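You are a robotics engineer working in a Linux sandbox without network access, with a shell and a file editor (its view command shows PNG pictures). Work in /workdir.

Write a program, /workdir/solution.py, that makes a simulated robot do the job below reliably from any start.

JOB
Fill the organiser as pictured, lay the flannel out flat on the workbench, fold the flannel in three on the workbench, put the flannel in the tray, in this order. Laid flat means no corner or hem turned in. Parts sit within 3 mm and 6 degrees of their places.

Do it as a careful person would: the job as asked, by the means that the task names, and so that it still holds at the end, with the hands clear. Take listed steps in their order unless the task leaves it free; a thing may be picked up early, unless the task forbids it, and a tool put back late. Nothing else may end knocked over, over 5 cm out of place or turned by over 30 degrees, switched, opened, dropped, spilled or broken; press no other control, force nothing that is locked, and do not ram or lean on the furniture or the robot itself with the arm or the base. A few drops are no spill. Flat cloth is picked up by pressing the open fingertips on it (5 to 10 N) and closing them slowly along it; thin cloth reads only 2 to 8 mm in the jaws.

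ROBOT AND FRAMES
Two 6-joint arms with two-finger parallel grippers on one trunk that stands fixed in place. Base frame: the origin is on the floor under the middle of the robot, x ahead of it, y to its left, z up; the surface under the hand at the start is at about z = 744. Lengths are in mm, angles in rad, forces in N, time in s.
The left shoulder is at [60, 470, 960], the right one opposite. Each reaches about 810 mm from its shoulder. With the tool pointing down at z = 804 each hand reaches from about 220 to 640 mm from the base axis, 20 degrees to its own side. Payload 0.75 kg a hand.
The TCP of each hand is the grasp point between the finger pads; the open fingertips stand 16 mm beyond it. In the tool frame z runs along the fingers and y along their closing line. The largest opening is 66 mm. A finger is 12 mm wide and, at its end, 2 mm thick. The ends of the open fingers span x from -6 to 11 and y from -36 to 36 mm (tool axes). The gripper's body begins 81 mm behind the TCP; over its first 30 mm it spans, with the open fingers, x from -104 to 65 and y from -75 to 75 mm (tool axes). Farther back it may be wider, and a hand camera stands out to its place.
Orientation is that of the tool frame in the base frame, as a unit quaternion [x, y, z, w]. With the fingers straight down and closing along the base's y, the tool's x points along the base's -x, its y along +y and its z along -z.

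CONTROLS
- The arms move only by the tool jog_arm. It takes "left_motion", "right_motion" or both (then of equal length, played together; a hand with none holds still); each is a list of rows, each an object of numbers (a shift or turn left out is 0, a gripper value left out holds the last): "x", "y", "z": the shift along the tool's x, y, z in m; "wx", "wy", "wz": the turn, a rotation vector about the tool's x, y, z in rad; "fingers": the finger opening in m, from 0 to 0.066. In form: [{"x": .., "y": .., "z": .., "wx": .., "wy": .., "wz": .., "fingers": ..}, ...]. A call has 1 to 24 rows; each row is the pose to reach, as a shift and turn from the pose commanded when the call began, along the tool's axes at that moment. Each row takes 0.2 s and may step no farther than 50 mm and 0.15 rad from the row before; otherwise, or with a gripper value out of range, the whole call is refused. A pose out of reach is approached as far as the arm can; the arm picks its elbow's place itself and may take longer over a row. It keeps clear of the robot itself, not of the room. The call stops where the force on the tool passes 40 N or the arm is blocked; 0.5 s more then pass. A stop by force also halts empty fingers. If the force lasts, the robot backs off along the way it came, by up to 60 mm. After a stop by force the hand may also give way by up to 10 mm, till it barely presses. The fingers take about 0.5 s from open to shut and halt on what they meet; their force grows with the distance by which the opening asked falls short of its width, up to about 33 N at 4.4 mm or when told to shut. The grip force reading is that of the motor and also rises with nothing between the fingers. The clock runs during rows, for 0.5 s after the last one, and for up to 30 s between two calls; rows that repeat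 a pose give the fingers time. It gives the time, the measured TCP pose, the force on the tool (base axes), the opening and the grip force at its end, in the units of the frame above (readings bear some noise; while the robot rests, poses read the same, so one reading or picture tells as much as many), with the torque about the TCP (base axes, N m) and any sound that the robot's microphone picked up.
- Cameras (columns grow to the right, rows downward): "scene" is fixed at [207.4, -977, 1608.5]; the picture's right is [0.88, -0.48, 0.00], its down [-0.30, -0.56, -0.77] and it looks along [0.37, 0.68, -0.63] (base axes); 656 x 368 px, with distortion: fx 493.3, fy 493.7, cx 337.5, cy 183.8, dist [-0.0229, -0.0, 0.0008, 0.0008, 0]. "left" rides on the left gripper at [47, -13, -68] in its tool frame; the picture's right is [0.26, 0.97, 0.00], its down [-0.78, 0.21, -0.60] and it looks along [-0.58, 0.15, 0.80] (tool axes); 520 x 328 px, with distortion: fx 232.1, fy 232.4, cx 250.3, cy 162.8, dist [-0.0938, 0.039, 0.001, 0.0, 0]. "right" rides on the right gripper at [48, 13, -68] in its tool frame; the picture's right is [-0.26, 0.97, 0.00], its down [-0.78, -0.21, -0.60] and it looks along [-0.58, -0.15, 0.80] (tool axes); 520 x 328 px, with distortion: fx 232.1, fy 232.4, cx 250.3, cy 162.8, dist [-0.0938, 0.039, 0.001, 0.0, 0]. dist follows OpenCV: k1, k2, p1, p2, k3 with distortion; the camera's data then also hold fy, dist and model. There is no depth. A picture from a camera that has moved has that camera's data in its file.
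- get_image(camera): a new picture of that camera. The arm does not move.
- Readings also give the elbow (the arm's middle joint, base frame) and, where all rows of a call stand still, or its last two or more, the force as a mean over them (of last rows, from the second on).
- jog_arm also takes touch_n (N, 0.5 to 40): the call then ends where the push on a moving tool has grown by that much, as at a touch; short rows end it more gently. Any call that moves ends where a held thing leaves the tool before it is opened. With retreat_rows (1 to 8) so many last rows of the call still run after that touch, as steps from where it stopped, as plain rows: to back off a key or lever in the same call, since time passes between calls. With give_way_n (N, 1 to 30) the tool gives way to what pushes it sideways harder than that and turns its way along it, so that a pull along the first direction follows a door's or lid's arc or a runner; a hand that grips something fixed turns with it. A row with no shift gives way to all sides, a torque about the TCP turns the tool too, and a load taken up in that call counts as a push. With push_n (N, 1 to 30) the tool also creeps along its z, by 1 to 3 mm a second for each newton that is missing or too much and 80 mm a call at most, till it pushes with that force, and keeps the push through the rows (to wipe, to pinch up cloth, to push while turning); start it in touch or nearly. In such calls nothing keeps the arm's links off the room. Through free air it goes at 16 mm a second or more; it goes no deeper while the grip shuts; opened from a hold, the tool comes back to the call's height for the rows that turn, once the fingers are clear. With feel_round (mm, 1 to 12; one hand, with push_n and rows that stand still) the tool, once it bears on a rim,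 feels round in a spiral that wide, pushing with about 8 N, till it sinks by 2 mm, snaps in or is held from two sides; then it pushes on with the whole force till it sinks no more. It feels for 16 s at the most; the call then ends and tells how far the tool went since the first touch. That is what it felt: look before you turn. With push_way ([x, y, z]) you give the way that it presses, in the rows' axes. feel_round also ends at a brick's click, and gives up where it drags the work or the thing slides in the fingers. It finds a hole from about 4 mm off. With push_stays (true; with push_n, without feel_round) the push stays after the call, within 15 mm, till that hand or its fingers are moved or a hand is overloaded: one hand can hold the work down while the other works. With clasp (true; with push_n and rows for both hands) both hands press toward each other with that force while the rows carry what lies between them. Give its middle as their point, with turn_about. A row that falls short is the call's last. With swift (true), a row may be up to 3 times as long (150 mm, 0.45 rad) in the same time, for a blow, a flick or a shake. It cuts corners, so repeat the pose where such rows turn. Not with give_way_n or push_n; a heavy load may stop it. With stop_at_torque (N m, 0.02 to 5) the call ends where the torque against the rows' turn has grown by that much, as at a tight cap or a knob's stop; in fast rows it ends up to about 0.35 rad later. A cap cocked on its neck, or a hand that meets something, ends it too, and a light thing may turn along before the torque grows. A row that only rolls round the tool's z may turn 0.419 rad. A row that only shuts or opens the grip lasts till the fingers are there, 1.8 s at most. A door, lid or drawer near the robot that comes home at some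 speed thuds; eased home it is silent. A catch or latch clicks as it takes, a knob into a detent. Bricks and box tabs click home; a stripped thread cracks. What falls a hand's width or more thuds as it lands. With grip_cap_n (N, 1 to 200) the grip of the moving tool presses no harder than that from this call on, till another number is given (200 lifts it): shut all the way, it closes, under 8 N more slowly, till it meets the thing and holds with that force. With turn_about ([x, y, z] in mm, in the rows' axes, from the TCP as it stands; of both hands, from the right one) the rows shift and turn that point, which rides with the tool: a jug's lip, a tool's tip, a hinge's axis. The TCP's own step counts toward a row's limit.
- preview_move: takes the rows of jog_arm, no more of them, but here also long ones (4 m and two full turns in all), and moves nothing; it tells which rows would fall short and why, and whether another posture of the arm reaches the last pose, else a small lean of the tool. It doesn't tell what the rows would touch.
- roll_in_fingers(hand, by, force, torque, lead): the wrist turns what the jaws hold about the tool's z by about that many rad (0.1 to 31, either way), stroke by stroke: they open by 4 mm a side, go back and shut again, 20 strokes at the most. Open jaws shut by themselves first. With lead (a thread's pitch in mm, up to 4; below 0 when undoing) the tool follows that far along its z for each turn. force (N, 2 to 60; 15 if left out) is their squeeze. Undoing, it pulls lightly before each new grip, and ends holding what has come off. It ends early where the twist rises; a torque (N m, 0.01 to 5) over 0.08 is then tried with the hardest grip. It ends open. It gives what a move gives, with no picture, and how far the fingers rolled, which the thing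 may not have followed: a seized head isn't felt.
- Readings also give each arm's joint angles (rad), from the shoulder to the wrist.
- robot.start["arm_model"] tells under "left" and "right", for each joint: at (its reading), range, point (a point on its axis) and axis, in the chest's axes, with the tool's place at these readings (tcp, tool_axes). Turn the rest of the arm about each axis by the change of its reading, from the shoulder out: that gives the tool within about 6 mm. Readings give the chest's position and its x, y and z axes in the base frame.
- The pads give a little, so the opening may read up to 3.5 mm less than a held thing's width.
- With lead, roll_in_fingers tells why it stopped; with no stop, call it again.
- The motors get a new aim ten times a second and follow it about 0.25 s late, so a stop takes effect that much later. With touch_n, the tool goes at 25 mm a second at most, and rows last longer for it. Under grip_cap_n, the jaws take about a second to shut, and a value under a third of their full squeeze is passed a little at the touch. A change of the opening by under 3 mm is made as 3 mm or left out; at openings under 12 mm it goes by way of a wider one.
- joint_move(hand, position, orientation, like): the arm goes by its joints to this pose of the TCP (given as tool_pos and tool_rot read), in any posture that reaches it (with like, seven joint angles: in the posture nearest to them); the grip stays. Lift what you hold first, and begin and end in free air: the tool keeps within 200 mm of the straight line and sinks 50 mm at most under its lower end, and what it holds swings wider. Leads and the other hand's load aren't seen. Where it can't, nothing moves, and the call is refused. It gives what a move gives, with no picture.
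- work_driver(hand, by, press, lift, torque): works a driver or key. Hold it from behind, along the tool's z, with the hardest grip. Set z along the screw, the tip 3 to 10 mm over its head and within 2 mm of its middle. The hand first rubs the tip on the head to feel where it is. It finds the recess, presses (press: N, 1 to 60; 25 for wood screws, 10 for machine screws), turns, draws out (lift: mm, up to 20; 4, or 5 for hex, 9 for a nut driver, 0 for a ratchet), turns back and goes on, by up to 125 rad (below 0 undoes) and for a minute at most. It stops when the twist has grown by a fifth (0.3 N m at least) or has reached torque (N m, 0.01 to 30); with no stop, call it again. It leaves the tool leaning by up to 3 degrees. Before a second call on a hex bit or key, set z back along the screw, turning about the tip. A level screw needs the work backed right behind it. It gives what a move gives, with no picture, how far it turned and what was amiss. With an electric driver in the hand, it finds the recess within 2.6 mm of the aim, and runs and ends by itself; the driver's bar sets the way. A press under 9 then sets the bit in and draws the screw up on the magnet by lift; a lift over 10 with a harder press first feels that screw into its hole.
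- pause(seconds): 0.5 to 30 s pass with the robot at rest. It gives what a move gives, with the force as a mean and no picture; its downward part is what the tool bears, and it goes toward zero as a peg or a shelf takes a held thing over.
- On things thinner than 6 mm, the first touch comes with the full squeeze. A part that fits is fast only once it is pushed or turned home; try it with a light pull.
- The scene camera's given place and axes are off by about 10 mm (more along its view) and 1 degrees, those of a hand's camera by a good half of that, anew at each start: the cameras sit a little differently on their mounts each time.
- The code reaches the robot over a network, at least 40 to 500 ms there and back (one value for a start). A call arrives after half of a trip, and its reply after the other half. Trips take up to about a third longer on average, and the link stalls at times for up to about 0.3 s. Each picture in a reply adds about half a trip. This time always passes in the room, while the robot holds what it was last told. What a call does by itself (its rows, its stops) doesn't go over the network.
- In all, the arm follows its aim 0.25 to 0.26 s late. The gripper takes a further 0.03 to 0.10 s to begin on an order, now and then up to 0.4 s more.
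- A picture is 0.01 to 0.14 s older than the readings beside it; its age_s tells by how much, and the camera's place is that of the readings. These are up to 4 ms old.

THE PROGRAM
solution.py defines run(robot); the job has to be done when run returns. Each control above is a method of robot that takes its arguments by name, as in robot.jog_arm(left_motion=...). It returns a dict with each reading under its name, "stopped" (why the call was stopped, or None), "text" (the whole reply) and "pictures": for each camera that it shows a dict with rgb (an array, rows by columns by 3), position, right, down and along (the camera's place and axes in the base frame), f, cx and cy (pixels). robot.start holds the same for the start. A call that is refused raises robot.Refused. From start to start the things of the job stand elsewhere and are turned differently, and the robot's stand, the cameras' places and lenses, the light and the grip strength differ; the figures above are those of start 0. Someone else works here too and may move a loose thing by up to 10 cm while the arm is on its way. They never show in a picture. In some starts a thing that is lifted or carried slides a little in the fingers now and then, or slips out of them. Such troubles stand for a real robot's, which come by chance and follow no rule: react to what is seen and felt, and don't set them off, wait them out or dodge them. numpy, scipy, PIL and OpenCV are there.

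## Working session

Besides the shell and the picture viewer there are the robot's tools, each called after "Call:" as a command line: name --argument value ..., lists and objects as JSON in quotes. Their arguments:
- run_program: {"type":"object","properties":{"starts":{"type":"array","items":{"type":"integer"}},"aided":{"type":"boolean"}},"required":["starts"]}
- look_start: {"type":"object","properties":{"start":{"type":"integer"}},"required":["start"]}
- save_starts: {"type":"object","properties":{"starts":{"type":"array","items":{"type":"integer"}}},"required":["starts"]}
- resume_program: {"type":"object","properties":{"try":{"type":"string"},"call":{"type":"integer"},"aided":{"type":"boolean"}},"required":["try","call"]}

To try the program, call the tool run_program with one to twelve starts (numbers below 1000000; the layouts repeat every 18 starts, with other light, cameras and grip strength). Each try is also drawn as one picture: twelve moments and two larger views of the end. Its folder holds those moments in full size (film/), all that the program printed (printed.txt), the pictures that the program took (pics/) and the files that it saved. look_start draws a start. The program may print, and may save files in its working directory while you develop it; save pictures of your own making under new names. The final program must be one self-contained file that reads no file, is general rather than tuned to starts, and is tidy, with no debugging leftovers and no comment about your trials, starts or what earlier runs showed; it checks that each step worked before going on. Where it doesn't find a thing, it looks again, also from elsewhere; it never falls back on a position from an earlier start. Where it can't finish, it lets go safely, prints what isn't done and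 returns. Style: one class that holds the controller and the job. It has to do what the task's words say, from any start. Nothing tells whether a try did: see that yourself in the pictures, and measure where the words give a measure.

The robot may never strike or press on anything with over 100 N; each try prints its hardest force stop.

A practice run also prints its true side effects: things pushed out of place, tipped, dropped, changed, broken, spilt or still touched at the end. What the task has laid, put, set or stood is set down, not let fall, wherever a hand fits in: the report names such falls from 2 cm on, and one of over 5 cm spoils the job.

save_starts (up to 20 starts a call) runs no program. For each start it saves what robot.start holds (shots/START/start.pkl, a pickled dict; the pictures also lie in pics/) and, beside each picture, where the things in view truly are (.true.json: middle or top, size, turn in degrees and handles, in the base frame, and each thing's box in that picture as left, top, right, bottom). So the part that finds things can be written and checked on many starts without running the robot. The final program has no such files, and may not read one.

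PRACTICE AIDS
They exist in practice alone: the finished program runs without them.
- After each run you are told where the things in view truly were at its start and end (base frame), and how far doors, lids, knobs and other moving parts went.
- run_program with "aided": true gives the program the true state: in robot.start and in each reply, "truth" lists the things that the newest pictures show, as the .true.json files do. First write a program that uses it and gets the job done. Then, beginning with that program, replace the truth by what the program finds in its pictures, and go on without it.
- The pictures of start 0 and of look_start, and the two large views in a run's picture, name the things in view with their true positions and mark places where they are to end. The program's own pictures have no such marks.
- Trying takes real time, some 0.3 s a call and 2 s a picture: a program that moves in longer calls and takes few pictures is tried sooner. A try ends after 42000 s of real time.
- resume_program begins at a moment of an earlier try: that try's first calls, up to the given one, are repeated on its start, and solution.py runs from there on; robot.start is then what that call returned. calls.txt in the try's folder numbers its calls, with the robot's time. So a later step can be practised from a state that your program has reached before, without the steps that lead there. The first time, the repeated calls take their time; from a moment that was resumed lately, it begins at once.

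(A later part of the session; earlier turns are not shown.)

View /workdir/runs/065_start597/film.png

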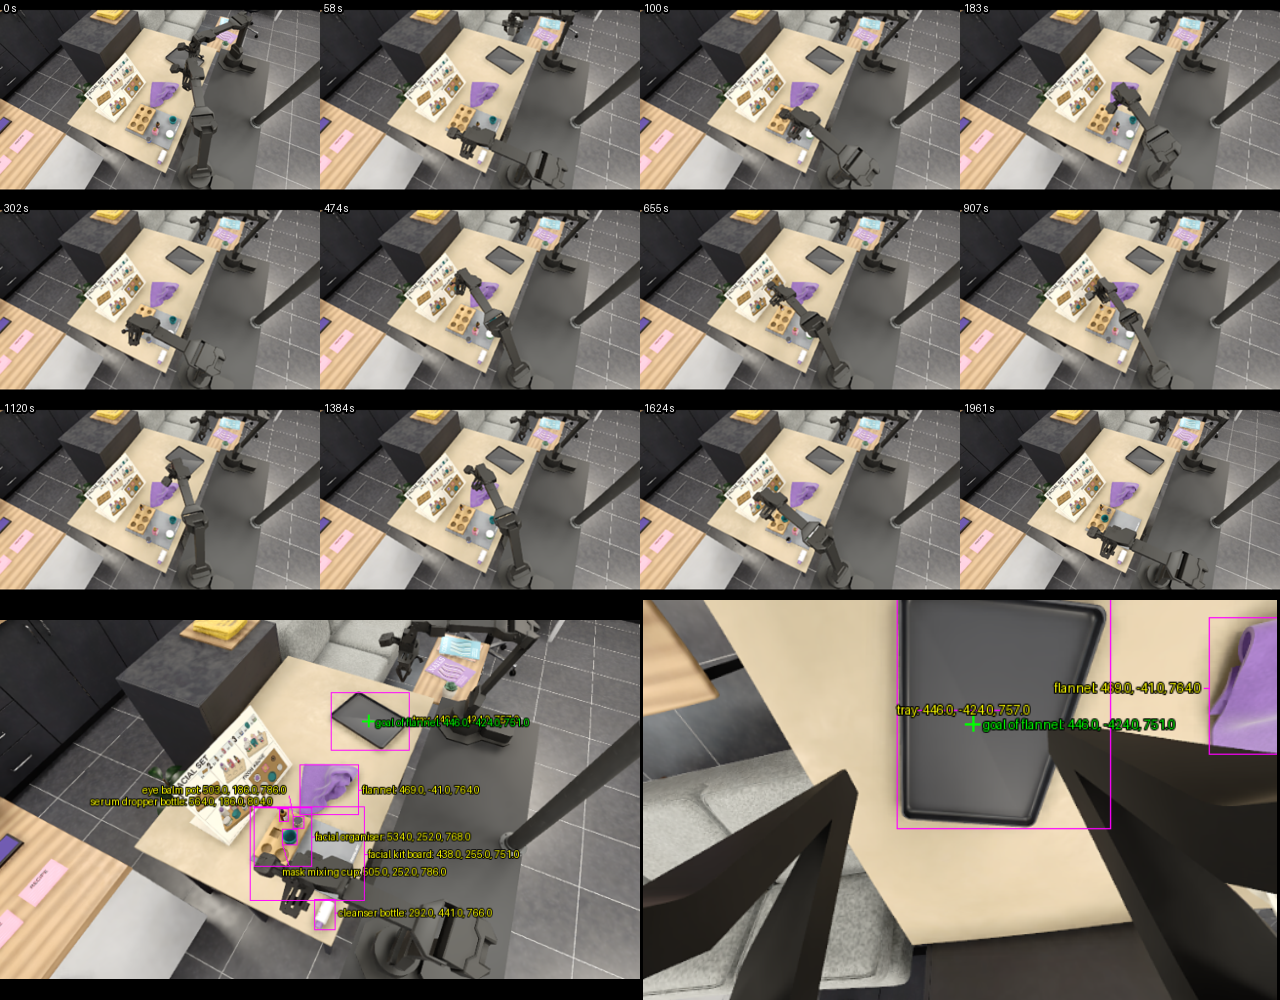

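```bash
cd /workdir; cat src/00_head.py src/05_init.py src/50_parts.py
```

```text
"""Fill the facial organiser, then spread the flannel, fold it in three and put it in the tray.

Lengths are in mm and poses are 4x4 matrices in the base frame. Joint angles are in rad; other
angles are in degrees.
"""
import functools
import itertools
import re
from types import SimpleNamespace

import cv2
import numpy as np
from numpy.linalg import inv, norm
from scipy.spatial.transform import Rotation


class FacialJob:
    """The controller of both arms and the job that it does."""

    class Trouble(Exception):
        """Something that keeps the job from going on."""

    def __init__(self, robot):
        self.robot = robot
        start = robot.start
        self.bench = 744.0
        self.places, self.parts, self.sightings, self.seated = {}, {}, [], []
        self.held = self.grasp = self.front = self.lane = self.cloth = self.flap = None
        self.done = 0
        self.arms = {}
        for hand in self.HANDS:
            model = start["arm_model"][hand]
            self.arms[hand] = SimpleNamespace(
                shoulder=self.frame(np.round(np.add(start["chest position"], model["point"][1]))),
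                limits=np.array(model["range"])[self.JOINTS] + np.outer(self.JOINT_RESERVE, (1, -1)),
                errors=np.zeros(17), lead=np.zeros((2, 6)),
                aim_unsure=True, drift=np.eye(4), tints=np.empty((0, 2)), cast=np.zeros(2), level=self.BENCH_LEVEL)
        self.read(start)
        for hand, arm in self.arms.items():
            arm.aim = self.aim_for(arm, arm.q, 0)
            arm.mount = inv(arm.read) @ self.given_camera(start["pictures"][hand])

    @classmethod
    def given_camera(cls, picture):
        axes = np.column_stack([picture["right"], picture["down"], picture["along"]])
        return cls.frame(picture["position"], Rotation.from_matrix(axes).as_matrix())


    # ------------------------------------------------------------------ seeing the parts

    # Each part as a stack of coloured sections, each a list of rings (height, radius), from the foot up.
    SHAPES = {
        "cleanser": {"white": [(0, 17.8), (1.5, 19), (66, 19), (70, 15)],
                     "lilac": [(70, 11.5), (87, 11.5), (88, 10.5)]},
        "toner": {"pink": [(0, 16), (1, 17), (65, 17), (66, 16)], "gold": [(66, 10.5), (83, 10.5), (84, 9.5)]},
        "serum": {"amber": [(0, 12.5), (1.5, 13.5), (45, 13.5), (48, 11)], "gold": [(48, 9), (60, 9)],
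                  "black": [(60, 5.8), (76, 5.8), (78, 4)]},
        "clay pot": {"green": [(0, 24), (1.5, 25), (33, 25)], "white": [(33, 25.5), (45, 25.5), (46, 24.5)]},
        "cup": {"teal": [(0, 21), (41, 25.6), (42, 25.2)]},
        "eye balm": {"blue": [(0, 15.5), (1.5, 16.5), (31, 16.5)], "mirror": [(31, 17), (41, 17), (42, 16)]},
    }
    # The section that is square, and the one whose foot shows so little that its label's edge has to help.
    SQUARE, FAINT = "pink", "amber"
    ANY_WAY = (5, 5, 5, 0.2, 0.2, 0.2)
    # The range of each colour in the angle of its tint, the strength of its tint, and grey.
    COLOURS = {"white": ((-400, 400), (-8, 7), (95, 300)), "black": ((-400, 400), (-30, 45), (-50, 80)),
               "lilac": ((46, 78), (16, 54), (60, 300)), "pink": ((2, 40), (11, 90), (62, 300)),
               "gold": ((-90, -25), (26, 150), (30, 300)), "amber": ((-48, 22), (6, 150), (8, 105)),
               "green": ((-160, -112), (18, 160), (25, 300)), "teal": ((160, 194), (36, 400), (5, 300)),
               "blue": ((96, 140), (22, 300), (15, 300)), "flannel": ((44, 82), (34, 140), (22, 300)),
               "bench": ((-84, -50), (10.5, 26), (100, 235)), "paper": ((-400, 400), (-10, 10.5), (140, 300))}
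    # Labels and their print as boxes: lower and upper edge, half of the angle spanned, and how much lighter they are.
    LABELS = {"cleanser": [(24.5, 65, 72, 0.07), (53.3, 54.7, 72, -0.2), (57, 61, 43, -0.18), (47, 51.5, 23, -0.3),
                           (40.5, 45, 55, -0.3), (31, 37, 50, -0.07), (26, 30, 20, -0.15)],
              "toner": [(20.5, 59.5, 40, 0.3), (20.5, 59.5, 181, 0.3), (20.5, 59.5, 140, -0.3)],
              "serum": [(15.5, 44.5, 73, 1.0)], "clay pot": [(10.5, 31, 70, 1.0)], "eye balm": [(10, 28.5, 70, 1.0)]}

    def hue(self, view, colour):
        """From -1 to 1, how much each pixel has a colour; a mirror has none."""
        if colour == "mirror":
            return np.zeros_like(view.grey)
        if colour not in view.hues:
            ranges = self.COLOURS[colour]
            middle = sum(ranges[0]) / 2
            angle = middle + self.wrap(np.degrees(np.arctan2(view.blue, view.red)) - middle)
            margins = [np.minimum(channel - low, high - channel) / min((high - low) / 4, 8)
                       for channel, (low, high) in zip((angle, np.hypot(view.red, view.blue), view.grey), ranges)]
            view.hues[colour] = np.clip(np.min(margins, axis=0), -1, 1)
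        return view.hues[colour]

    def around(self, colour, angles, heights, radii):
        """Points round a section of a part, and the level directions in which they face."""
        angles, heights, radii = np.broadcast_arrays(np.radians(angles), heights, radii)
        rim = facing = np.stack([np.cos(angles), np.sin(angles), 0 * angles], -1)
        if colour == self.SQUARE:
            rim = rim / norm(rim, 24, axis=-1, keepdims=True)
            facing = self.unit(rim ** 23)
        return rim * radii[..., None] + heights[..., None] * [0, 0, 1], facing

    def skin(self, name):
        """Patches of points all over a part, as (colour, weight, points, normals)."""
        patches, sections = [], list(self.SHAPES[name].items())
        shares, angles = (np.arange(48) + 0.5) / 48, np.arange(48) * 137.5
        for (colour, rings), above in itertools.zip_longest(sections, sections[1:]):
            heights, radii = np.array(rings, float).T
            low, high = max(heights[0], self.sunk(name)), heights[-1]
            z = low + shares * (high - low)
            patches.append((colour, 2 * radii.max() * (high - low),
                            *self.around(colour, angles, z, np.interp(z, heights, radii))))
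            for z, inner, outer, way in [(high, above[1][0][1] if above else 0, radii[-1], 1),
                                         (0, 0, radii[0] * (low == 0), -1)]:
                if outer > inner:
                    points = self.around(colour, angles, z, np.sqrt(inner ** 2 + shares * (outer ** 2 - inner ** 2)))[0]
                    patches.append((colour, outer ** 2 - inner ** 2, points, np.tile([0.0, 0, way], (48, 1))))
        return [patch for patch in patches if patch[0] != "mirror"]

    def match(self, views, name, poses):
        """For each pose, from -1 to 1, how well the pictures show the part's colours where it would be.

        Its other colours and its label's white count a little, as they may cover any spot.
        """
        total, count = np.zeros((2, len(poses)))
        turns = poses[:, :3, :3].transpose(0, 2, 1)
        covers = [colour for colour in self.SHAPES[name] if colour != "mirror"] + ["white"] * (name in self.LABELS)
        for colour, weight, points, normals in self.skin(name):
            points, normals = points @ turns + poses[:, None, :3, 3], normals @ turns
            for view in views:
                if (name, colour) not in view.hues:
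                    view.hues[name, colour] = view.clear * (0.2 + np.max(
                        [self.hue(view, other) - 0.7 * (other != colour) for other in covers], axis=0))
                facing = np.maximum((self.unit(view.camera[:3, 3] - points) * normals).sum(-1), 0)
                facing *= weight * (0.3 if colour == "white" else 1)
                total += (facing * self.sample(view.hues[name, colour], self.project(view, points))).sum(1)
                count += facing.sum(1)
        return total / count - 0.2

    def support(self, points):
        """The height of the surface under points."""
        height = np.full(points.shape[:-1], self.bench)
        for name in ("board", "organiser"):
            top = self.landmark(name)
            height[(np.abs(self.apply(inv(top), points)[..., :2]) < self.LANDMARKS[name][:2]).all(-1)] = top[2, 3]
        return height

    def size(self, name):
        """A part's height and its greatest radius."""
        return np.concatenate(list(self.SHAPES[name].values())).max(0)

    def climb(self, views, name, pose, spread, rounds=5):
        """Improve a pose by trying random changes about the part's middle. Gives the pose and its match."""
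        middle, random = self.frame((0, 0, self.size(name)[0] / 2)), np.random.default_rng(0)
        for shrink in 0.62 ** np.arange(rounds):
            changes = np.r_[np.zeros((1, 6)), random.normal(size=(160, 6)) * spread * shrink]
            poses = np.tile(pose @ middle, (len(changes), 1, 1))
            poses[:, :3, 3] += changes[:, :3]
            poses[:, :3, :3] = Rotation.from_rotvec(changes[:, 3:]).as_matrix() @ pose[:3, :3]
            poses = poses @ inv(middle)
            scores = self.match(views, name, poses)
            pose = poses[scores.argmax()]
        return pose, scores.max()

    def candidates(self, views, name, near, span):
        """Likely poses of a part round a point: standing, lying, upside down and leaning."""
        height, radius = self.size(name)
        colour, rings = next(item for item in self.SHAPES[name].items() if item[0] != "white")
        level = (rings[0][0] + rings[-1][0]) / 2
        images = [cv2.GaussianBlur(np.maximum(self.hue(view, colour), 0) * view.clear, (0, 0), 5) ** 0.5
                  for view in views]
        spots = self.grid(self.frame(near), span, 5).reshape(-1, 3)
        found = []
        for tilt, rise, headings in ([(0, level, range(0, 90, 22))]
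                                     + [(90, radius, range(first, first + 60, 15)) for first in range(0, 360, 60)]
                                     + [(180, height - level, [0])]):
            spots[:, 2] = self.support(spots) + rise
            votes = sum(self.sample(image, self.project(view, spots)) for view, image in zip(views, images))
            turned = np.array([self.frame(rotation=self.turn("ZY", heading, tilt)) for heading in headings])
            tried = []
            for _ in range(40):
                seed = spots[votes.argmax()]
                votes[norm(spots - seed, axis=1) < 9] = -1
                tried += list(self.frame(seed) @ turned @ self.frame((0, 0, -level)))
            pose = tried[self.match(views, name, np.array(tried)).argmax()]
            found.append(self.climb(views, name, pose, np.array([5, 5, 0, 0, 0, 0.15]), 3)[0])
        middle = self.frame((0, 0, height / 2))
        turns = [self.turn("ZYZ", heading, 20, -heading) for heading in range(0, 360, 72)]
        turns += [self.turn("Z", spin) for spin in range(15, 90, 15) if colour == self.SQUARE]
        return found + [found[0] @ middle @ self.frame(rotation=turn) @ inv(middle) for turn in turns]

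    def seek(self, views, name, near, span):
        """The pose of a part that fits the pictures best, and from 0 to 1 how well."""
        poses = self.candidates(views, name, near, span)
        scores = self.match(views, name, np.array(poses))
        fits = [self.refine(views, name, pose, self.ANY_WAY, (7, 5, 3, 2))
                for pose, score in zip(poses, scores) if score > scores.max() - 0.35]
        scores = self.match(views, name, np.array([pose for pose, _ in fits])) / 2 + [share for _, share in fits]
        return self.refine(views, name, fits[scores.argmax()][0], self.ANY_WAY)

    def hull(self, view, name, pose, colour, sunk=0):
        """The corners of the outline of a part's section in a picture: in the part's frame, and as pixels."""
        heights, radii = np.array(self.SHAPES[name][colour], float).T
        shown = np.maximum(heights, sunk)[:, None]
        points = self.around(colour, np.arange(0, 360, 3), shown, np.interp(shown, heights, radii))[0].reshape(-1, 3)
        pixels = self.project(view, self.apply(pose, points)).clip(-1e4, 1e4)
        corners = cv2.convexHull(pixels.astype(np.float32), returnPoints=False)[:, 0]
        return points[corners], pixels[corners]

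    def uncovered(self, view, covers):
        """The clear pixels of a picture, less those of the given (name, pose, colour) sections."""
        hidden = np.zeros(view.clear.shape, np.uint8)
        for name, pose, colour in covers:
            pixels = self.hull(view, name, pose, colour, self.sunk(name))[1]
            cv2.fillConvexPoly(hidden, np.round(pixels).astype(np.int32), 1)
        return view.clear * (1 - cv2.dilate(hidden, np.ones((3, 3), np.uint8)))

    def sunk(self, name):
        return self.HOLE_DEPTH * (name in self.seated)

    def in_front(self, view, name, pose):
        """The sections of other parts that stand nearer to the camera than a part at this pose."""
        return [(other, place, colour) for other, place in self.parts.items() for colour in self.SHAPES[other]
                if other != name and norm((place - view.camera)[:2, 3]) < norm((pose - view.camera)[:2, 3])]

    def outlines(self, view, name, pose):
        """A part's edges in a picture, as (colour inside, clear pixels, points in the part's frame, normals)."""
        eye = self.apply(inv(pose), view.camera[:3, 3])
        order = sorted(self.SHAPES[name].items(), key=lambda item: max(item[1][0][0] - eye[2], eye[2] - item[1][-1][0]))
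        covers = self.in_front(view, name, pose)
        for colour, rings in order:
            clear = self.uncovered(view, covers)
            covers.append((name, pose, colour))
            corners = np.concatenate(self.hull(view, name, pose, colour, self.sunk(name)), axis=1)
            sides = np.roll(corners, -1, 0) - corners
            marks = np.r_[0, np.cumsum(norm(sides[:, 3:], axis=1))]
            shares, k = np.modf(np.interp(np.arange(0, marks[-1], 2.0), marks, np.arange(len(marks))))
            k = k.astype(int) % len(corners)
            yield colour, clear, corners[k, :3] + sides[k, :3] * shares[:, None], self.unit(sides[k, :2:-1] * [1, -1])
            if colour == self.FAINT and name == self.held and name not in self.seated:
                points, facing = self.around(colour, np.arange(120, 241, 3), self.LABELS[name][0][0], rings[1][1])
                shown = (self.unit((eye - points) * [1, 1, 0]) * facing).sum(1) > 0.2
                edge = points[shown], np.cross([0, 0, 1], facing[shown]), np.array([0, 0, -1])
                yield "white", clear, edge[0], self.across(view, inv(pose) @ view.camera, *edge)[1]

    def trace(self, view, name, pose, reach):
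        """Find a part's edges within so many pixels of where they are expected.

        Gives rows of (point in the part's frame, pixel found, normal), and how many were looked for.
        """
        rows, count = [], 0
        offsets = np.arange(-reach - 2, reach + 2.1, 0.5)
        for colour, clear, points, normals in self.outlines(view, name, pose):
            pixels = self.project(view, self.apply(pose, points))
            lines = pixels[:, None] + normals[:, None] * offsets[:, None]
            rgb, hue, usable = (self.sample(image, lines) for image in (view.rgb, self.hue(view, colour), clear))
            strength = (norm(rgb[:, 4:-2] - rgb[:, 2:-4], axis=-1) * (usable[:, 3:-3] > 0.99))
            liking = np.clip(0.3 + 0.5 * (hue[:, :-6] - hue[:, 6:]), 0, 1) / (1 + (offsets[3:-3] / reach) ** 2)
            nearby = np.abs(np.arange(strength.shape[1]) - (np.sqrt(strength) * liking).argmax(1)[:, None]) <= 2
            found, rise = self.peaks(strength * nearby, offsets[3:-3])
            in_view = usable[:, np.abs(offsets) <= 1.5].min(1) > 0.99
            rows.append(np.c_[points, pixels + normals * found[:, None], normals][in_view & (rise > 5)])
            count += (0.2 + 0.8 * in_view).sum()
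        return np.concatenate(rows), count

    def refine(self, views, name, pose, spread, reaches=(5, 3, 2, 2), pivot=None):
        """Fit a part's outline to pictures, by shifts and turns of about `spread` in the pivot's frame.

        Gives the pose and the share of the outline that fits.
        """
        pivot = self.frame(pose[:3, 3]) if pivot is None else pivot
        change, spread = np.zeros(6), np.maximum(spread, 1e-5)

        def moved(x):
            return pivot @ self.twist(x) @ inv(pivot) @ pose

        def misfit(x):
            place = moved(x)
            return np.concatenate([((self.project(view, self.apply(place, rows[:, :3])) - rows[:, 3:5])
                                    * rows[:, 5:]).sum(1) for view, (rows, _) in zip(views, traces)]) / reach

        for reach in reaches:
            traces = [self.trace(view, name, moved(change), reach) for view in views]
            change = self.solve(misfit, change, 0.3, spread)[0]
        return moved(change), (np.abs(misfit(change)) * reach < 1).sum() / (sum(count for _, count in traces) + 10)

    def read_label(self, views, name, pose):
        """Turn a part's pose about its axis till its label faces -x. Also gives the doubt, in degrees."""
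        colour, rings = next(iter(self.SHAPES[name].items()))
        angles = np.arange(360.0)
        z = np.arange(self.sunk(name) + 3, self.LABELS[name][0][1] - 1.5, 0.5)[:, None]
        model = sum(lighter * ((low <= z) & (z < high) & (np.abs(angles - 180) <= half))
                    for low, high, half, lighter in self.LABELS[name])
        model = cv2.GaussianBlur(model, (0, 0), 2, sigmaY=1.6)
        points, normals = self.around(colour, angles, z, rings[1][1])
        misfit = np.zeros(360)

        def turned(seen, pattern):
            return np.fft.irfft((np.fft.rfft(seen) * np.fft.rfft(pattern).conj()).sum(0))

        for view in views:
            place = self.refine([view], name, pose, (1, 1, 0, 0, 0, 0), (3, 2))[0]
            pixels = self.project(view, self.apply(place, points))
            toward = self.apply(inv(place), view.camera[:3, 3]) - points
            weight = (np.clip((self.unit(toward * [1, 1, 0]) * normals).sum(-1) - 0.25, 0, 0.5)
                      * self.sample(self.uncovered(view, self.in_front(view, name, place)), pixels))
            seen, pattern, matt = np.log(self.sample(view.rgb, pixels).min(-1) + 20), model, 1
            if colour == "white":
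                matt = np.clip((self.unit(toward) * normals).sum(-1) * 2.5 - 0.45, 0, 0.7)
                shade = [cv2.blur(image, (1, 21)) for image in (seen * weight, weight + 1e-6, model)]
                seen, pattern = (seen - shade[0] / shade[1]).clip(-0.3, 0.2), model - shade[2]
            else:
                tint = np.hypot(self.sample(view.red, pixels), self.sample(view.blue, pixels))
                seen = np.clip(1.6 - tint / 18, 0, 1) * np.clip((seen - 4.3) * 2.5, 0, 1) * model.max()
            misfit += turned(weight * matt ** 2, pattern ** 2) - 2 * turned(weight * matt * seen, pattern)
        best, square = misfit.argmin(), colour == self.SQUARE
        rivals = angles[misfit < misfit[best] + 0.004 * (pattern ** 2).sum()]
        return (pose @ self.frame(rotation=self.turn("Z", round(best / 90) * 90 if square else best)),
                np.abs(self.wrap(rivals - best, 180 if square else 360)).max())
```

```bash
cd /workdir && cat src/60_fill.py src/90_run.py
```

```text
    # ------------------------------------------------------------------ filling the organiser

    # The height on each part at which the fingertips hold it, and their squeeze.
    GRIPS = {"cleanser": (40, 22), "toner": (38, 22), "serum": (29, 22), "clay pot": (26, 22), "cup": (27, 11),
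             "eye balm": (24, 22)}
    GAP = 5.0
    HOVER = 42.0

    def middle(self, name):
        return self.apply(self.parts[name], (0, 0, self.size(name)[0] / 2))

    def seat(self, name):
        """The pose of a part that sits in its hole with the label to the front."""
        return self.landmark("organiser") @ self.frame((*self.HOLES[name][:2], -self.HOLE_DEPTH))

    @staticmethod
    def tilt(pose):
        return np.degrees(np.arccos(np.clip(pose[2, 2], -1, 1)))

    def gape(self, name):
        """The opening at which the fingers pass a part."""
        return min(2 * (self.size(name)[1] + self.GAP), self.WIDE)

    def circle(self, target, distance, yaws, pitch):
        """Pictures of a point from several sides, beginning with the side nearest to the wrist's turn."""
        now = self.wrap(self.bearing(-self.tool("left")[:, 0]) + 45) - 45
        yaws = yaws if abs(yaws[0] - now) < abs(yaws[-1] - now) else yaws[::-1]
        return [view for view in [self.visit("left", target, distance, yaw, pitch) for yaw in yaws] if view]

    def find_parts(self):
        """Look over the board, and then farther afield, till every part's place is known."""
        views = []
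        for spot in [(-85, 30), (-60, 130), (-70, -170), (110, 100), (110, -170), (0, -400)]:
            missing = [name for name in self.HOLES if name not in self.parts]
            if not missing:
                break
            target = self.apply(self.landmark("board"), (*spot, 20))
            views = views[-2:] + self.circle(target, 360, (70, -10, -90, -160), 8)
            for name in missing:
                pose, share = self.seek(views, name, target, 280)
                if share > 0.45:
                    self.parts[name] = pose

    def review_parts(self, views):
        """Forget the loose parts that the pictures show to be gone from their places."""
        for name in set(self.parts) - set(self.seated):
            shown = [view for view in views if self.sample(
                self.uncovered(view, self.in_front(view, name, self.parts[name])),
                self.project(view, self.middle(name)[None]))[0] > 0.99]
            if shown and max(self.match([view], name, self.parts[name][None])[0] for view in shown) < -0.15:
                del self.parts[name]

    def inspect(self, name):
        """Measure a part's pose and its label's direction from close by."""
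        for attempt in range(5):
            self.find_parts()
            if name not in self.parts:
                break
            target = self.middle(name)
            views = self.circle(target, 190, np.array([75, -40, -150]) + 15 * (attempt % 3), -8)
            if len(views) < 3:
                views += self.circle(target, 200, (20, -100), 5)
            pose, share = self.seek(views, name, target, 120)
            self.parts[name] = pose
            if share < 0.45:
                del self.parts[name]
            self.review_parts(views)
            if name in self.parts and norm(self.middle(name) - target) < 30 and (
                    attempt > 1 or len(self.parts) == len(self.HOLES)):
                if self.tilt(pose) < 4:
                    pose = self.frame(pose[:3, 3], self.turn("Z", self.bearing(pose[:, 0])))
                    pose = self.refine(views, name, pose, (3, 3, 3, 0, 0, 0.1), (3, 2))[0]
                self.parts[name] = self.read_label(views, name, pose)[0] if name in self.LABELS else pose
                return
        raise self.Trouble(f"the {name} was not found")

    def hold(self, name, spin, lean=0.0):
        """The pose of the gripping tool in a part's frame."""
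        lower, deeper = (5, 4) if abs(lean) > 25 else (0, 0)
        tips = self.frame((0, 0, self.GRIPS[name][0] - lower), self.downward(spin, lean))
        return tips @ self.frame([0, 0, deeper] - self.TIP)

    def room(self, name, tool, lift=70):
        """The least clearance of the open hand on its way down to a part; below zero if the arm cannot go there."""
        poses = [tool @ self.frame((0, 0, -back)) for back in (0, 25, 60)]
        if not all(self.reaches("left", pose) for pose in poses + [self.raised(tool, lift)]):
            return -100
        return min(self.clearance(pose, self.gape(name), [name]) for pose in poses[:2])

    def seat_lean(self, name):
        """How far the hand has to lean to bring a part over its hole without stretching the arm."""
        over = self.raised(self.seat(name), 100)
        return next((lean for lean in (0, -10) if self.joints("left", over @ self.hold(name, 0, lean))[2] > 0.52), -20)

    def part_points(self, name):
        angles = np.arange(0, 360, 15)
        return np.concatenate([self.around(colour, angles, *np.array(rings).T[..., None])[0].reshape(-1, 3)
                               for colour, rings in self.SHAPES[name].items()])

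    def holds(self, name):
        """Whether the fingers have stopped at a part's width."""
        return self.held == name and abs(self.arms["left"].opening - 2 * self.size(name)[1] + 3) < 7

    def see_grasp(self, name):
        """Measure the held part's pose in the tool frame, as it may have slid or swung. Gives the picture."""
        view, tool = self.look("left"), self.tool("left")
        pivot, fits = tool @ self.frame(self.TIP), []
        for slide, swing in itertools.product((0, 6, -6, 12), (0, 7, -7, 14, -14)):
            guess = pivot @ self.frame((0, 0, slide), self.turn("Y", swing)) @ self.frame(-self.TIP) @ self.grasp
            fits.append(self.refine([view], name, guess, (4, 0.6, 5, 0.015, 0.15, 0.03), (7, 5, 3, 2, 2), pivot))
            if fits[0][1] > 0.7:
                break
        pose, share = max(fits, key=lambda fit: fit[1] + (0.05 + 0.04 * (fit[1] > 0.58)) * (fit is fits[0]))
        self.say('held', len(fits), round(share, 2), self.untwist(inv(self.grasp) @ inv(tool) @ pose) * [1, 1, 1, 57, 57, 57], self.arms["left"].opening)
        if share > 0.4:
            self.grasp = inv(tool) @ pose
        return view

    def squeezed(self, name, grasp):
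        """A part's pose in the tool frame once the fingers have centred it and turned it flat against them."""
        closing = grasp[1, :3] * [1, 1, 0]
        facing = grasp[:3, :3] @ self.unit(np.round(closing) if self.SQUARE in self.SHAPES[name] else closing)
        centre = self.apply(grasp, (0, 0, self.GRIPS[name][0]))
        return self.twist(np.r_[centre * [1, 0, 1], np.cross(facing, [0, 1, 0])]) @ self.frame(-centre) @ grasp

    def pick(self, name, hold):
        """Take a last look at a part and grip it. Tells whether it is held."""
        reach = self.size(name)[0] - self.GRIPS[name][0] + 28 if self.tilt(self.parts[name]) < 45 else 55
        above = self.parts[name] @ hold @ self.frame((0, 0, -reach))
        rise = max(self.bench + self.HEADROOM + 17 - above[2, 3], 0)
        if self.move("left", self.raised(above, rise), above, opening=self.gape(name)):
            return False
        view = self.look("left")
        pose, share = self.refine([view], name, self.parts[name], (3, 3, 0, 0, 0, 0.03), (6, 4, 2, 2))
        self.say('last look', round(share, 2), (pose - self.parts[name])[:3, 3])
        if share < 0.35:
            return False
        self.settle({"left": pose @ hold @ self.frame((0, 0, -reach))}, 2.0, tries=2)
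        if self.move("left", pose @ hold, speed=70):
            return False
        self.settle({"left": pose @ hold}, 1.0, tries=4)
        if norm((self.tool("left") - pose @ hold)[:3, 3]) > 6:
            return False
        self.grip({"left": 0}, 3, grip_cap_n=self.GRIPS[name][1])
        self.held, self.grasp = name, self.squeezed(name, inv(self.tool("left")) @ pose)
        return self.holds(name)

    def carry(self, name, goal):
        """Carry the held part to a pose, as low as what stands in the way allows. Tells whether it got there."""
        first, last = self.tool("left"), goal @ inv(self.grasp)
        points = np.r_[self.hand_points(self.arms["left"].opening), self.apply(self.grasp, self.part_points(name))]
        for height in max(first[2, 3], last[2, 3]) + np.arange(0, 150, 8):
            ends = [self.raised(pose, height - pose[2, 3]) for pose in (first, last)]
            if all(self.distances(self.apply(pose, points), [name]).min() > 13
                   for pose in self.line("left", *ends, np.linspace(0, 1, 30))):
                break
        self.say('carry', round(height - first[2, 3]))
        for pose, speed in zip(ends + [last], (90, 150, 80)):
            stopped = self.move("left", pose, speed=speed)
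            self.parts[name] = self.tool("left") @ self.grasp
            if stopped or not self.holds(name):
                return False
        return True

    def let_go(self, name):
        """Open the fingers round a part and lift the hand clear."""
        self.grip({"left": max(self.gape(name), self.arms["left"].opening)}, 3)
        self.held = self.grasp = None
        tool = self.tool("left")
        back = tool @ self.frame((0, 0, -45))
        self.move("left", back, self.raised(back, max(self.bench + self.HEADROOM + 25 - back[2, 3], 0)), speed=90)

    def free_spots(self, name):
        """A few spots on the board, each with the space that a part would have round it there."""
        spots = self.grid(self.landmark("board") @ self.frame((-70, 0, 0)), (70, 88), 11).reshape(-1, 3)
        space = np.min([self.distances(spots + [0, 0, z], [name, "bench", "board"]) for z in (12, 40)], axis=0)
        space = np.minimum(space, (norm((spots - self.arms["left"].shoulder[:3, 3])[:, :2], axis=1) - 190) / 2)
        for _ in range(4):
            spot = spots[space.argmax()]
            yield spot, space.max() - self.size(name)[1]
            space[norm(spots - spot, axis=1) < 30] = -1

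    def reposition(self, name):
        """Set a part on a free spot, upright and facing front as far as one grip can turn it."""
        pose, square = self.parts[name], self.SQUARE in self.SHAPES[name]
        quarters = int((self.tilt(pose) + 50) / 90)
        leans = np.arange(34, 60, 6) + 90 * (quarters - 1) if quarters else (0, 12, 24)
        spins = [spin for spin in range(0, 360, 10) if not square or abs(self.wrap(spin, 90)) <= 10 * quarters]
        leans = sorted({*leans, *np.negative(leans)}, key=abs)
        holds = [self.hold(name, spin, lean) for lean in leans for spin in spins]
        holds = [(min(self.room(name, pose @ hold), 7) - 5 * abs((pose @ hold)[2, 1]), hold) for hold in holds]
        holds = list(itertools.islice(((room, hold) for room, hold in sorted(holds, key=lambda item: -item[0])
                                       if room > -self.GAP / 2 and self.allows("left", pose @ hold)), 8))
        plans = []
        for (spot, space), spin, (here, hold) in itertools.product(self.free_spots(name), range(-160, 200, 20), holds):
            goal = self.frame(spot, self.turn("ZY", spin, 90 * (quarters == 2)))
            goal = self.raised(goal, spot[2] - self.apply(goal, self.part_points(name))[:, 2].min())
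            there = self.room(name, goal @ hold)
            if min(there, space) > 0:
                merit = min(here, there / 2, space / 3) + min(there, space, 40) / 100 - abs(spin) / 500
                plans.append((merit, goal, hold))
        for _, goal, hold in sorted(plans, key=lambda plan: -plan[0])[:40]:
            if self.allows("left", goal @ hold):
                self.say('stand', name, round(_, 1), self.apply(inv(self.landmark("board")), goal[:3, 3]), hold[:3, 2] * 10)
                if self.pick(name, hold):
                    self.set_down(name, goal)
                self.let_go(name)
                return
        raise self.Trouble(f"the {name} is where the hand cannot take it")

    def set_down(self, name, goal):
        """Carry the held part to a pose on a level surface and lower it gently."""
        if self.carry(name, self.raised(goal, 18)):
            self.see_grasp(name)
            tool = goal @ inv(self.grasp)
            self.move("left", self.raised(tool, 5), speed=40)
            self.move("left", self.pressing("left", tool, 3), speed=15, free=False)
            self.parts[name] = goal

    def put_back(self, name):
        """Stand a part on a free spot of the board, if the hand still holds it."""
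        if self.holds(name):
            spot, _ = next(self.free_spots(name))
            self.set_down(name, self.frame(spot, self.turn("Z", self.bearing(self.parts[name][:, 0]))))

    def plan_hold(self, name):
        """A grip with room both where the part stands and in its hole, or None."""
        square = self.SQUARE in self.SHAPES[name]
        holds = {spin: self.hold(name, spin, self.seat_lean(name)) for spin in range(-180, 180, 90 if square else 10)}
        symmetry = 180 if square else 360 if name in self.LABELS else 10
        here, there = ({spin: self.room(name, pose @ hold, lift) for spin, hold in holds.items()}
                       for pose, lift in [(self.parts[name], 70), (self.seat(name), 100)])
        plans = [(min(here[first], there[last], 8) - (abs(first + 20) + abs(last + 20)) / 75, first, last)
                 for first in holds for last in holds
                 if (first - last) % symmetry == 0 and min(here[first], there[last] + self.GAP) > 2]
        for _, first, last in sorted(plans, reverse=True)[:20]:
            if self.allows("left", self.parts[name] @ holds[first]):
                self.say('plan', first, last, round(here[first], 1), round(there[last], 1))
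                self.parts[name] = self.parts[name] @ self.frame(rotation=self.turn("Z", first - last))
                return holds[last] if there[last] > min(max(there.values()) - 2, 2) else None
        return None

    def see_hole(self, view, name):
        """Correct the organiser's place by the rims that show round the held part. Tells whether any did."""
        covers = [(other, place, colour) for other, place in self.parts.items() for colour in self.SHAPES[other]]
        clear, seen = self.uncovered(view, covers), False
        empty = [other for other in self.HOLES if other not in self.seated]
        for names, reaches, spread in [(empty, (9, 5, 3, 2), (5, 5, 0, 0, 0, 0.02 * (len(empty) > 2))),
                                       ([name], (3, 2), (1, 1, 0, 0, 0, 0))]:
            guess, rims = inv(self.landmark("organiser")) @ view.camera, self.hole_edges(names, 3)
            camera, _, count, share = self.fit_edges(view, view.grey, clear, guess, rims, reaches, spread)
            self.say('hole', count, round(share, 2), (view.camera @ inv(camera))[:2, 3] - self.places["organiser"][:2])
            if count > 15 and share > 0.65:
                self.places["organiser"], seen = self.place_of(view.camera @ inv(camera)), True
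        return seen

    def insert(self, name):
        """Line the held part up with its hole by sight and lower it in. Tells whether it went in."""
        def over(height, nudge=(0, 0)):
            return self.frame((*nudge, self.HOLE_DEPTH + height)) @ self.seat(name)

        def lower(heights, nudge=(0, 0)):
            self.follow({"left": [over(height, nudge) @ inv(self.grasp) for height in heights]}, free=False)
            self.parts[name] = self.tool("left") @ self.grasp
            self.say('in', (self.parts[name] - over(0))[:3, 3])
            return (over(0) - self.parts[name])[2, 3]

        if not self.carry(name, over(self.HOVER)):
            return False
        for nudge in [(0, 0), (0, 0), (1, 0), (-1, 0), (0, 1), (0, -1)]:
            self.settle({"left": over(self.HOVER) @ inv(self.grasp)}, 2.5, self.grasp[:3, 3], 2)
            view = self.see_grasp(name)
            self.parts[name] = self.tool("left") @ self.grasp
            if not (self.holds(name) and self.see_hole(view, name)
                    and self.room(name, over(-self.HOLE_DEPTH) @ inv(self.grasp)) > -self.GAP):
                return False
            self.move("left", over(4, nudge) @ inv(self.grasp), speed=35)
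            self.settle({"left": over(3, nudge) @ inv(self.grasp)}, 0.8, self.grasp[:3, 3], 5)
            self.say('at', (self.tool("left") @ self.grasp - over(0))[:3, 3])
            if any(lower(heights, nudge) > 3 for heights in [(1, -1, -3, -4.5), (-5.5,), (-6,), (-6.5,)]):
                lower(np.linspace(-8, -self.HOLE_DEPTH - 2, 5))
                self.seated.append(name)
                self.see_grasp(name)
                self.seated.remove(name)
                if (lower([-self.HOLE_DEPTH - 2.5]) > 0.7 * self.HOLE_DEPTH
                        and norm((self.parts[name] - over(0))[:2, 3]) < 4.5):
                    return True
            self.move("left", over(self.HOVER) @ inv(self.grasp), speed=40)
        return False

    def check_seat(self, name):
        """Look at a part in its hole. Gives by how much its label has yet to turn, or None if it is not seated."""
        seat, front = self.seat(name), self.places["organiser"][2]
        self.seated = list({*self.seated, name})
        target = self.apply(seat, (0, 0, self.size(name)[0] / 2))
        views = self.circle(target, 190, (front + 22, front - 22), -22)
        pose, share = self.refine(views, name, seat, (3, 3, 3, 0.03, 0.03, 0.05))
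        jammed = [seat @ self.frame((0, 0, 14), self.turn("ZYZ", way, 12, -way)) @ self.frame((0, 0, -11))
                  for way in range(0, 360, 60) if share < 0.62 and name == "cup"]
        cocked = [self.refine(views, name, guess, (3, 3, 3, 0.1, 0.1, 0.05)) for guess in jammed]
        self.say('seat', name, round(share, 2), (pose - seat)[:3, 3], round(self.tilt(pose), 1), len(views))
        if (share < 0.45 or norm((pose - seat)[:3, 3]) > 5 or self.tilt(pose) > 6
                or any(self.tilt(rival) > 8 and fit > share + 0.07 for rival, fit in cocked)):
            self.seated.remove(name)
            return None
        self.parts[name] = self.frame(pose[:3, 3], seat[:3, :3])
        if name not in self.LABELS:
            return 0.0
        labelled, doubt = self.read_label(views, name, pose)
        if doubt > 8:
            labelled, doubt = self.read_label(views + self.circle(target, 190, (80, -90, -160), -15), name, pose)
        angle = self.wrap(front - self.bearing(labelled[:, 0]), 180 if self.SQUARE in self.SHAPES[name] else 360)
        self.say('label', round(angle, 1), doubt, 'true', self.true_spin(name))
        return angle if doubt < max(abs(angle), 8) else 0.0

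    def vacant_holes(self):
        """Look at the organiser as a whole and give the parts whose outlines do not show in their holes."""
        front = self.places["organiser"][2]
        views = self.circle(self.apply(self.landmark("organiser"), (0, 0, 15)), 215, (front + 22, front - 22), -22)
        shares = {name: self.refine(views, name, self.seat(name), (2, 2, 2, 0.01, 0.01, 0.02))[1]
                  for name in self.HOLES}
        self.say('shares', *[round(100 * s) for s in shares.values()])
        return [name for name, share in shares.items() if share < 0.37]

    def turn_in_hole(self, name, angle):
        """Turn a seated round part by the angle, or as far as its neighbours leave room for."""
        seat, lean, spins = self.seat(name), self.seat_lean(name), np.arange(-200, 150, 5)
        rooms = np.array([self.room(name, seat @ self.hold(name, spin, lean)) for spin in spins])
        plans = [(min(rooms[np.abs(spins - first - turn / 2) <= abs(turn) / 2 + 2.5].min(), 3) + abs(turn) / 60
                  - abs(first + turn / 2 + 20) / 1000, first, turn)
                 for turn in angle * np.array([1, 0.5, 0.34, 0.25]) for first in spins if -200 <= first + turn < 145]
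        _, first, turn = max(plans)
        self.say('turn', first, turn, _)
        if self.pick(name, self.hold(name, first, lean)):
            start = self.raised(self.tool("left") @ self.grasp, 1)
            self.follow({"left": [start @ self.frame(rotation=self.turn("Z", step)) @ inv(self.grasp)
                                  for step in np.linspace(0, turn, int(abs(turn) / 5) + 3)]}, free=False)
        self.let_go(name)

    def face_front(self, name):
        """Turn a part in its hole till the label is to the front. Tells whether it sits there like that."""
        for turns in range(7):
            angle = self.check_seat(name)
            if angle is None or abs(angle) < 3.2 + turns / 3:
                return angle is not None
            self.turn_in_hole(name, angle)
        raise self.Trouble(f"the {name} would not turn in its hole")

    def place(self, name):
        """Bring one part into its hole, beginning anew whenever a step has not worked."""
        for _ in range(8):
            self.inspect(name)
            self.say('inspected', name, self.middle(name), round(self.tilt(self.parts[name])))
            hold = self.plan_hold(name) if self.tilt(self.parts[name]) < 40 else None
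            if hold is None:
                self.reposition(name)
                continue
            taken = self.pick(name, hold)
            if taken and not self.insert(name):
                self.put_back(name)
            self.let_go(name)
            if taken and self.face_front(name):
                return
            self.find_again("left", "organiser")
        raise self.Trouble(f"the {name} would not go into its hole")

    # ------------------------------------------------------------------ the job

    STEPS = ("fill the organiser", "lay the flannel out flat", "fold it in three", "put it in the tray")

    def fill(self):
        """Seat the parts in the leaflet's order, then see again to any that gave trouble or is not in its hole."""
        postponed = []
        for name in self.HOLES:
            try:
                self.place(name)
            except self.Trouble as e:
                self.say('POSTPONED', e)
                postponed.append(name)
        for name in dict.fromkeys(postponed + self.vacant_holes()):
            if not self.face_front(name):
                self.place(name)
        self.park("left")
        self.grip({"left": self.WIDE})

    def put_away_flannel(self):
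        """Spread, fold and stow the flannel; it is spread anew if a later step leaves it untidy."""
        for _ in range(3):
            self.done = 1
            self.spread()
            self.done = 2
            self.mark('flat')
            if self.fold(-1) and self.fold(1):
                self.done = 3
                if self.stow():
                    return
        raise self.Trouble("the flannel would not stay neatly folded")

    def let_go_safely(self):
        """Set down whatever the hands hold and take them clear."""
        if self.held:
            self.put_back(self.held)
            self.let_go(self.held)
        shut = [hand for hand, arm in self.arms.items() if arm.opening < 15]
        if shut:
            drops = {hand: max(self.clearance(self.tool(hand)) - 18, 0) for hand in shut}
            self.travel({hand: [self.raised(self.tool(hand), -min(drops.values()))] for hand in shut}, 70, free=False)
            self.release(*shut)
        self.park(*self.HANDS)

    def work(self):
        views = self.survey()
        self.mark('surveyed')
        self.fill()
        self.done = 1
        self.mark('filled')
        self.find_front(views + self.see_cloth(self.apply(self.landmark("board"), (40, -290, 0))).views)
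        self.plan_lane()
        self.say('lane', self.place_of(self.lane), 'front', self.place_of(self.front))
        self.mark('lane')
        self.put_away_flannel()

    def run(self):
        """Do the job. Whatever ends it early, say what is left undone and let go."""
        try:
            self.work()
        except Exception as trouble:
            self.say(traceback.format_exc())
            print(f"Not done: {'; '.join(self.STEPS[self.done:])} ({trouble}).")
            self.let_go_safely()
        else:
            print("The job is done.")
```

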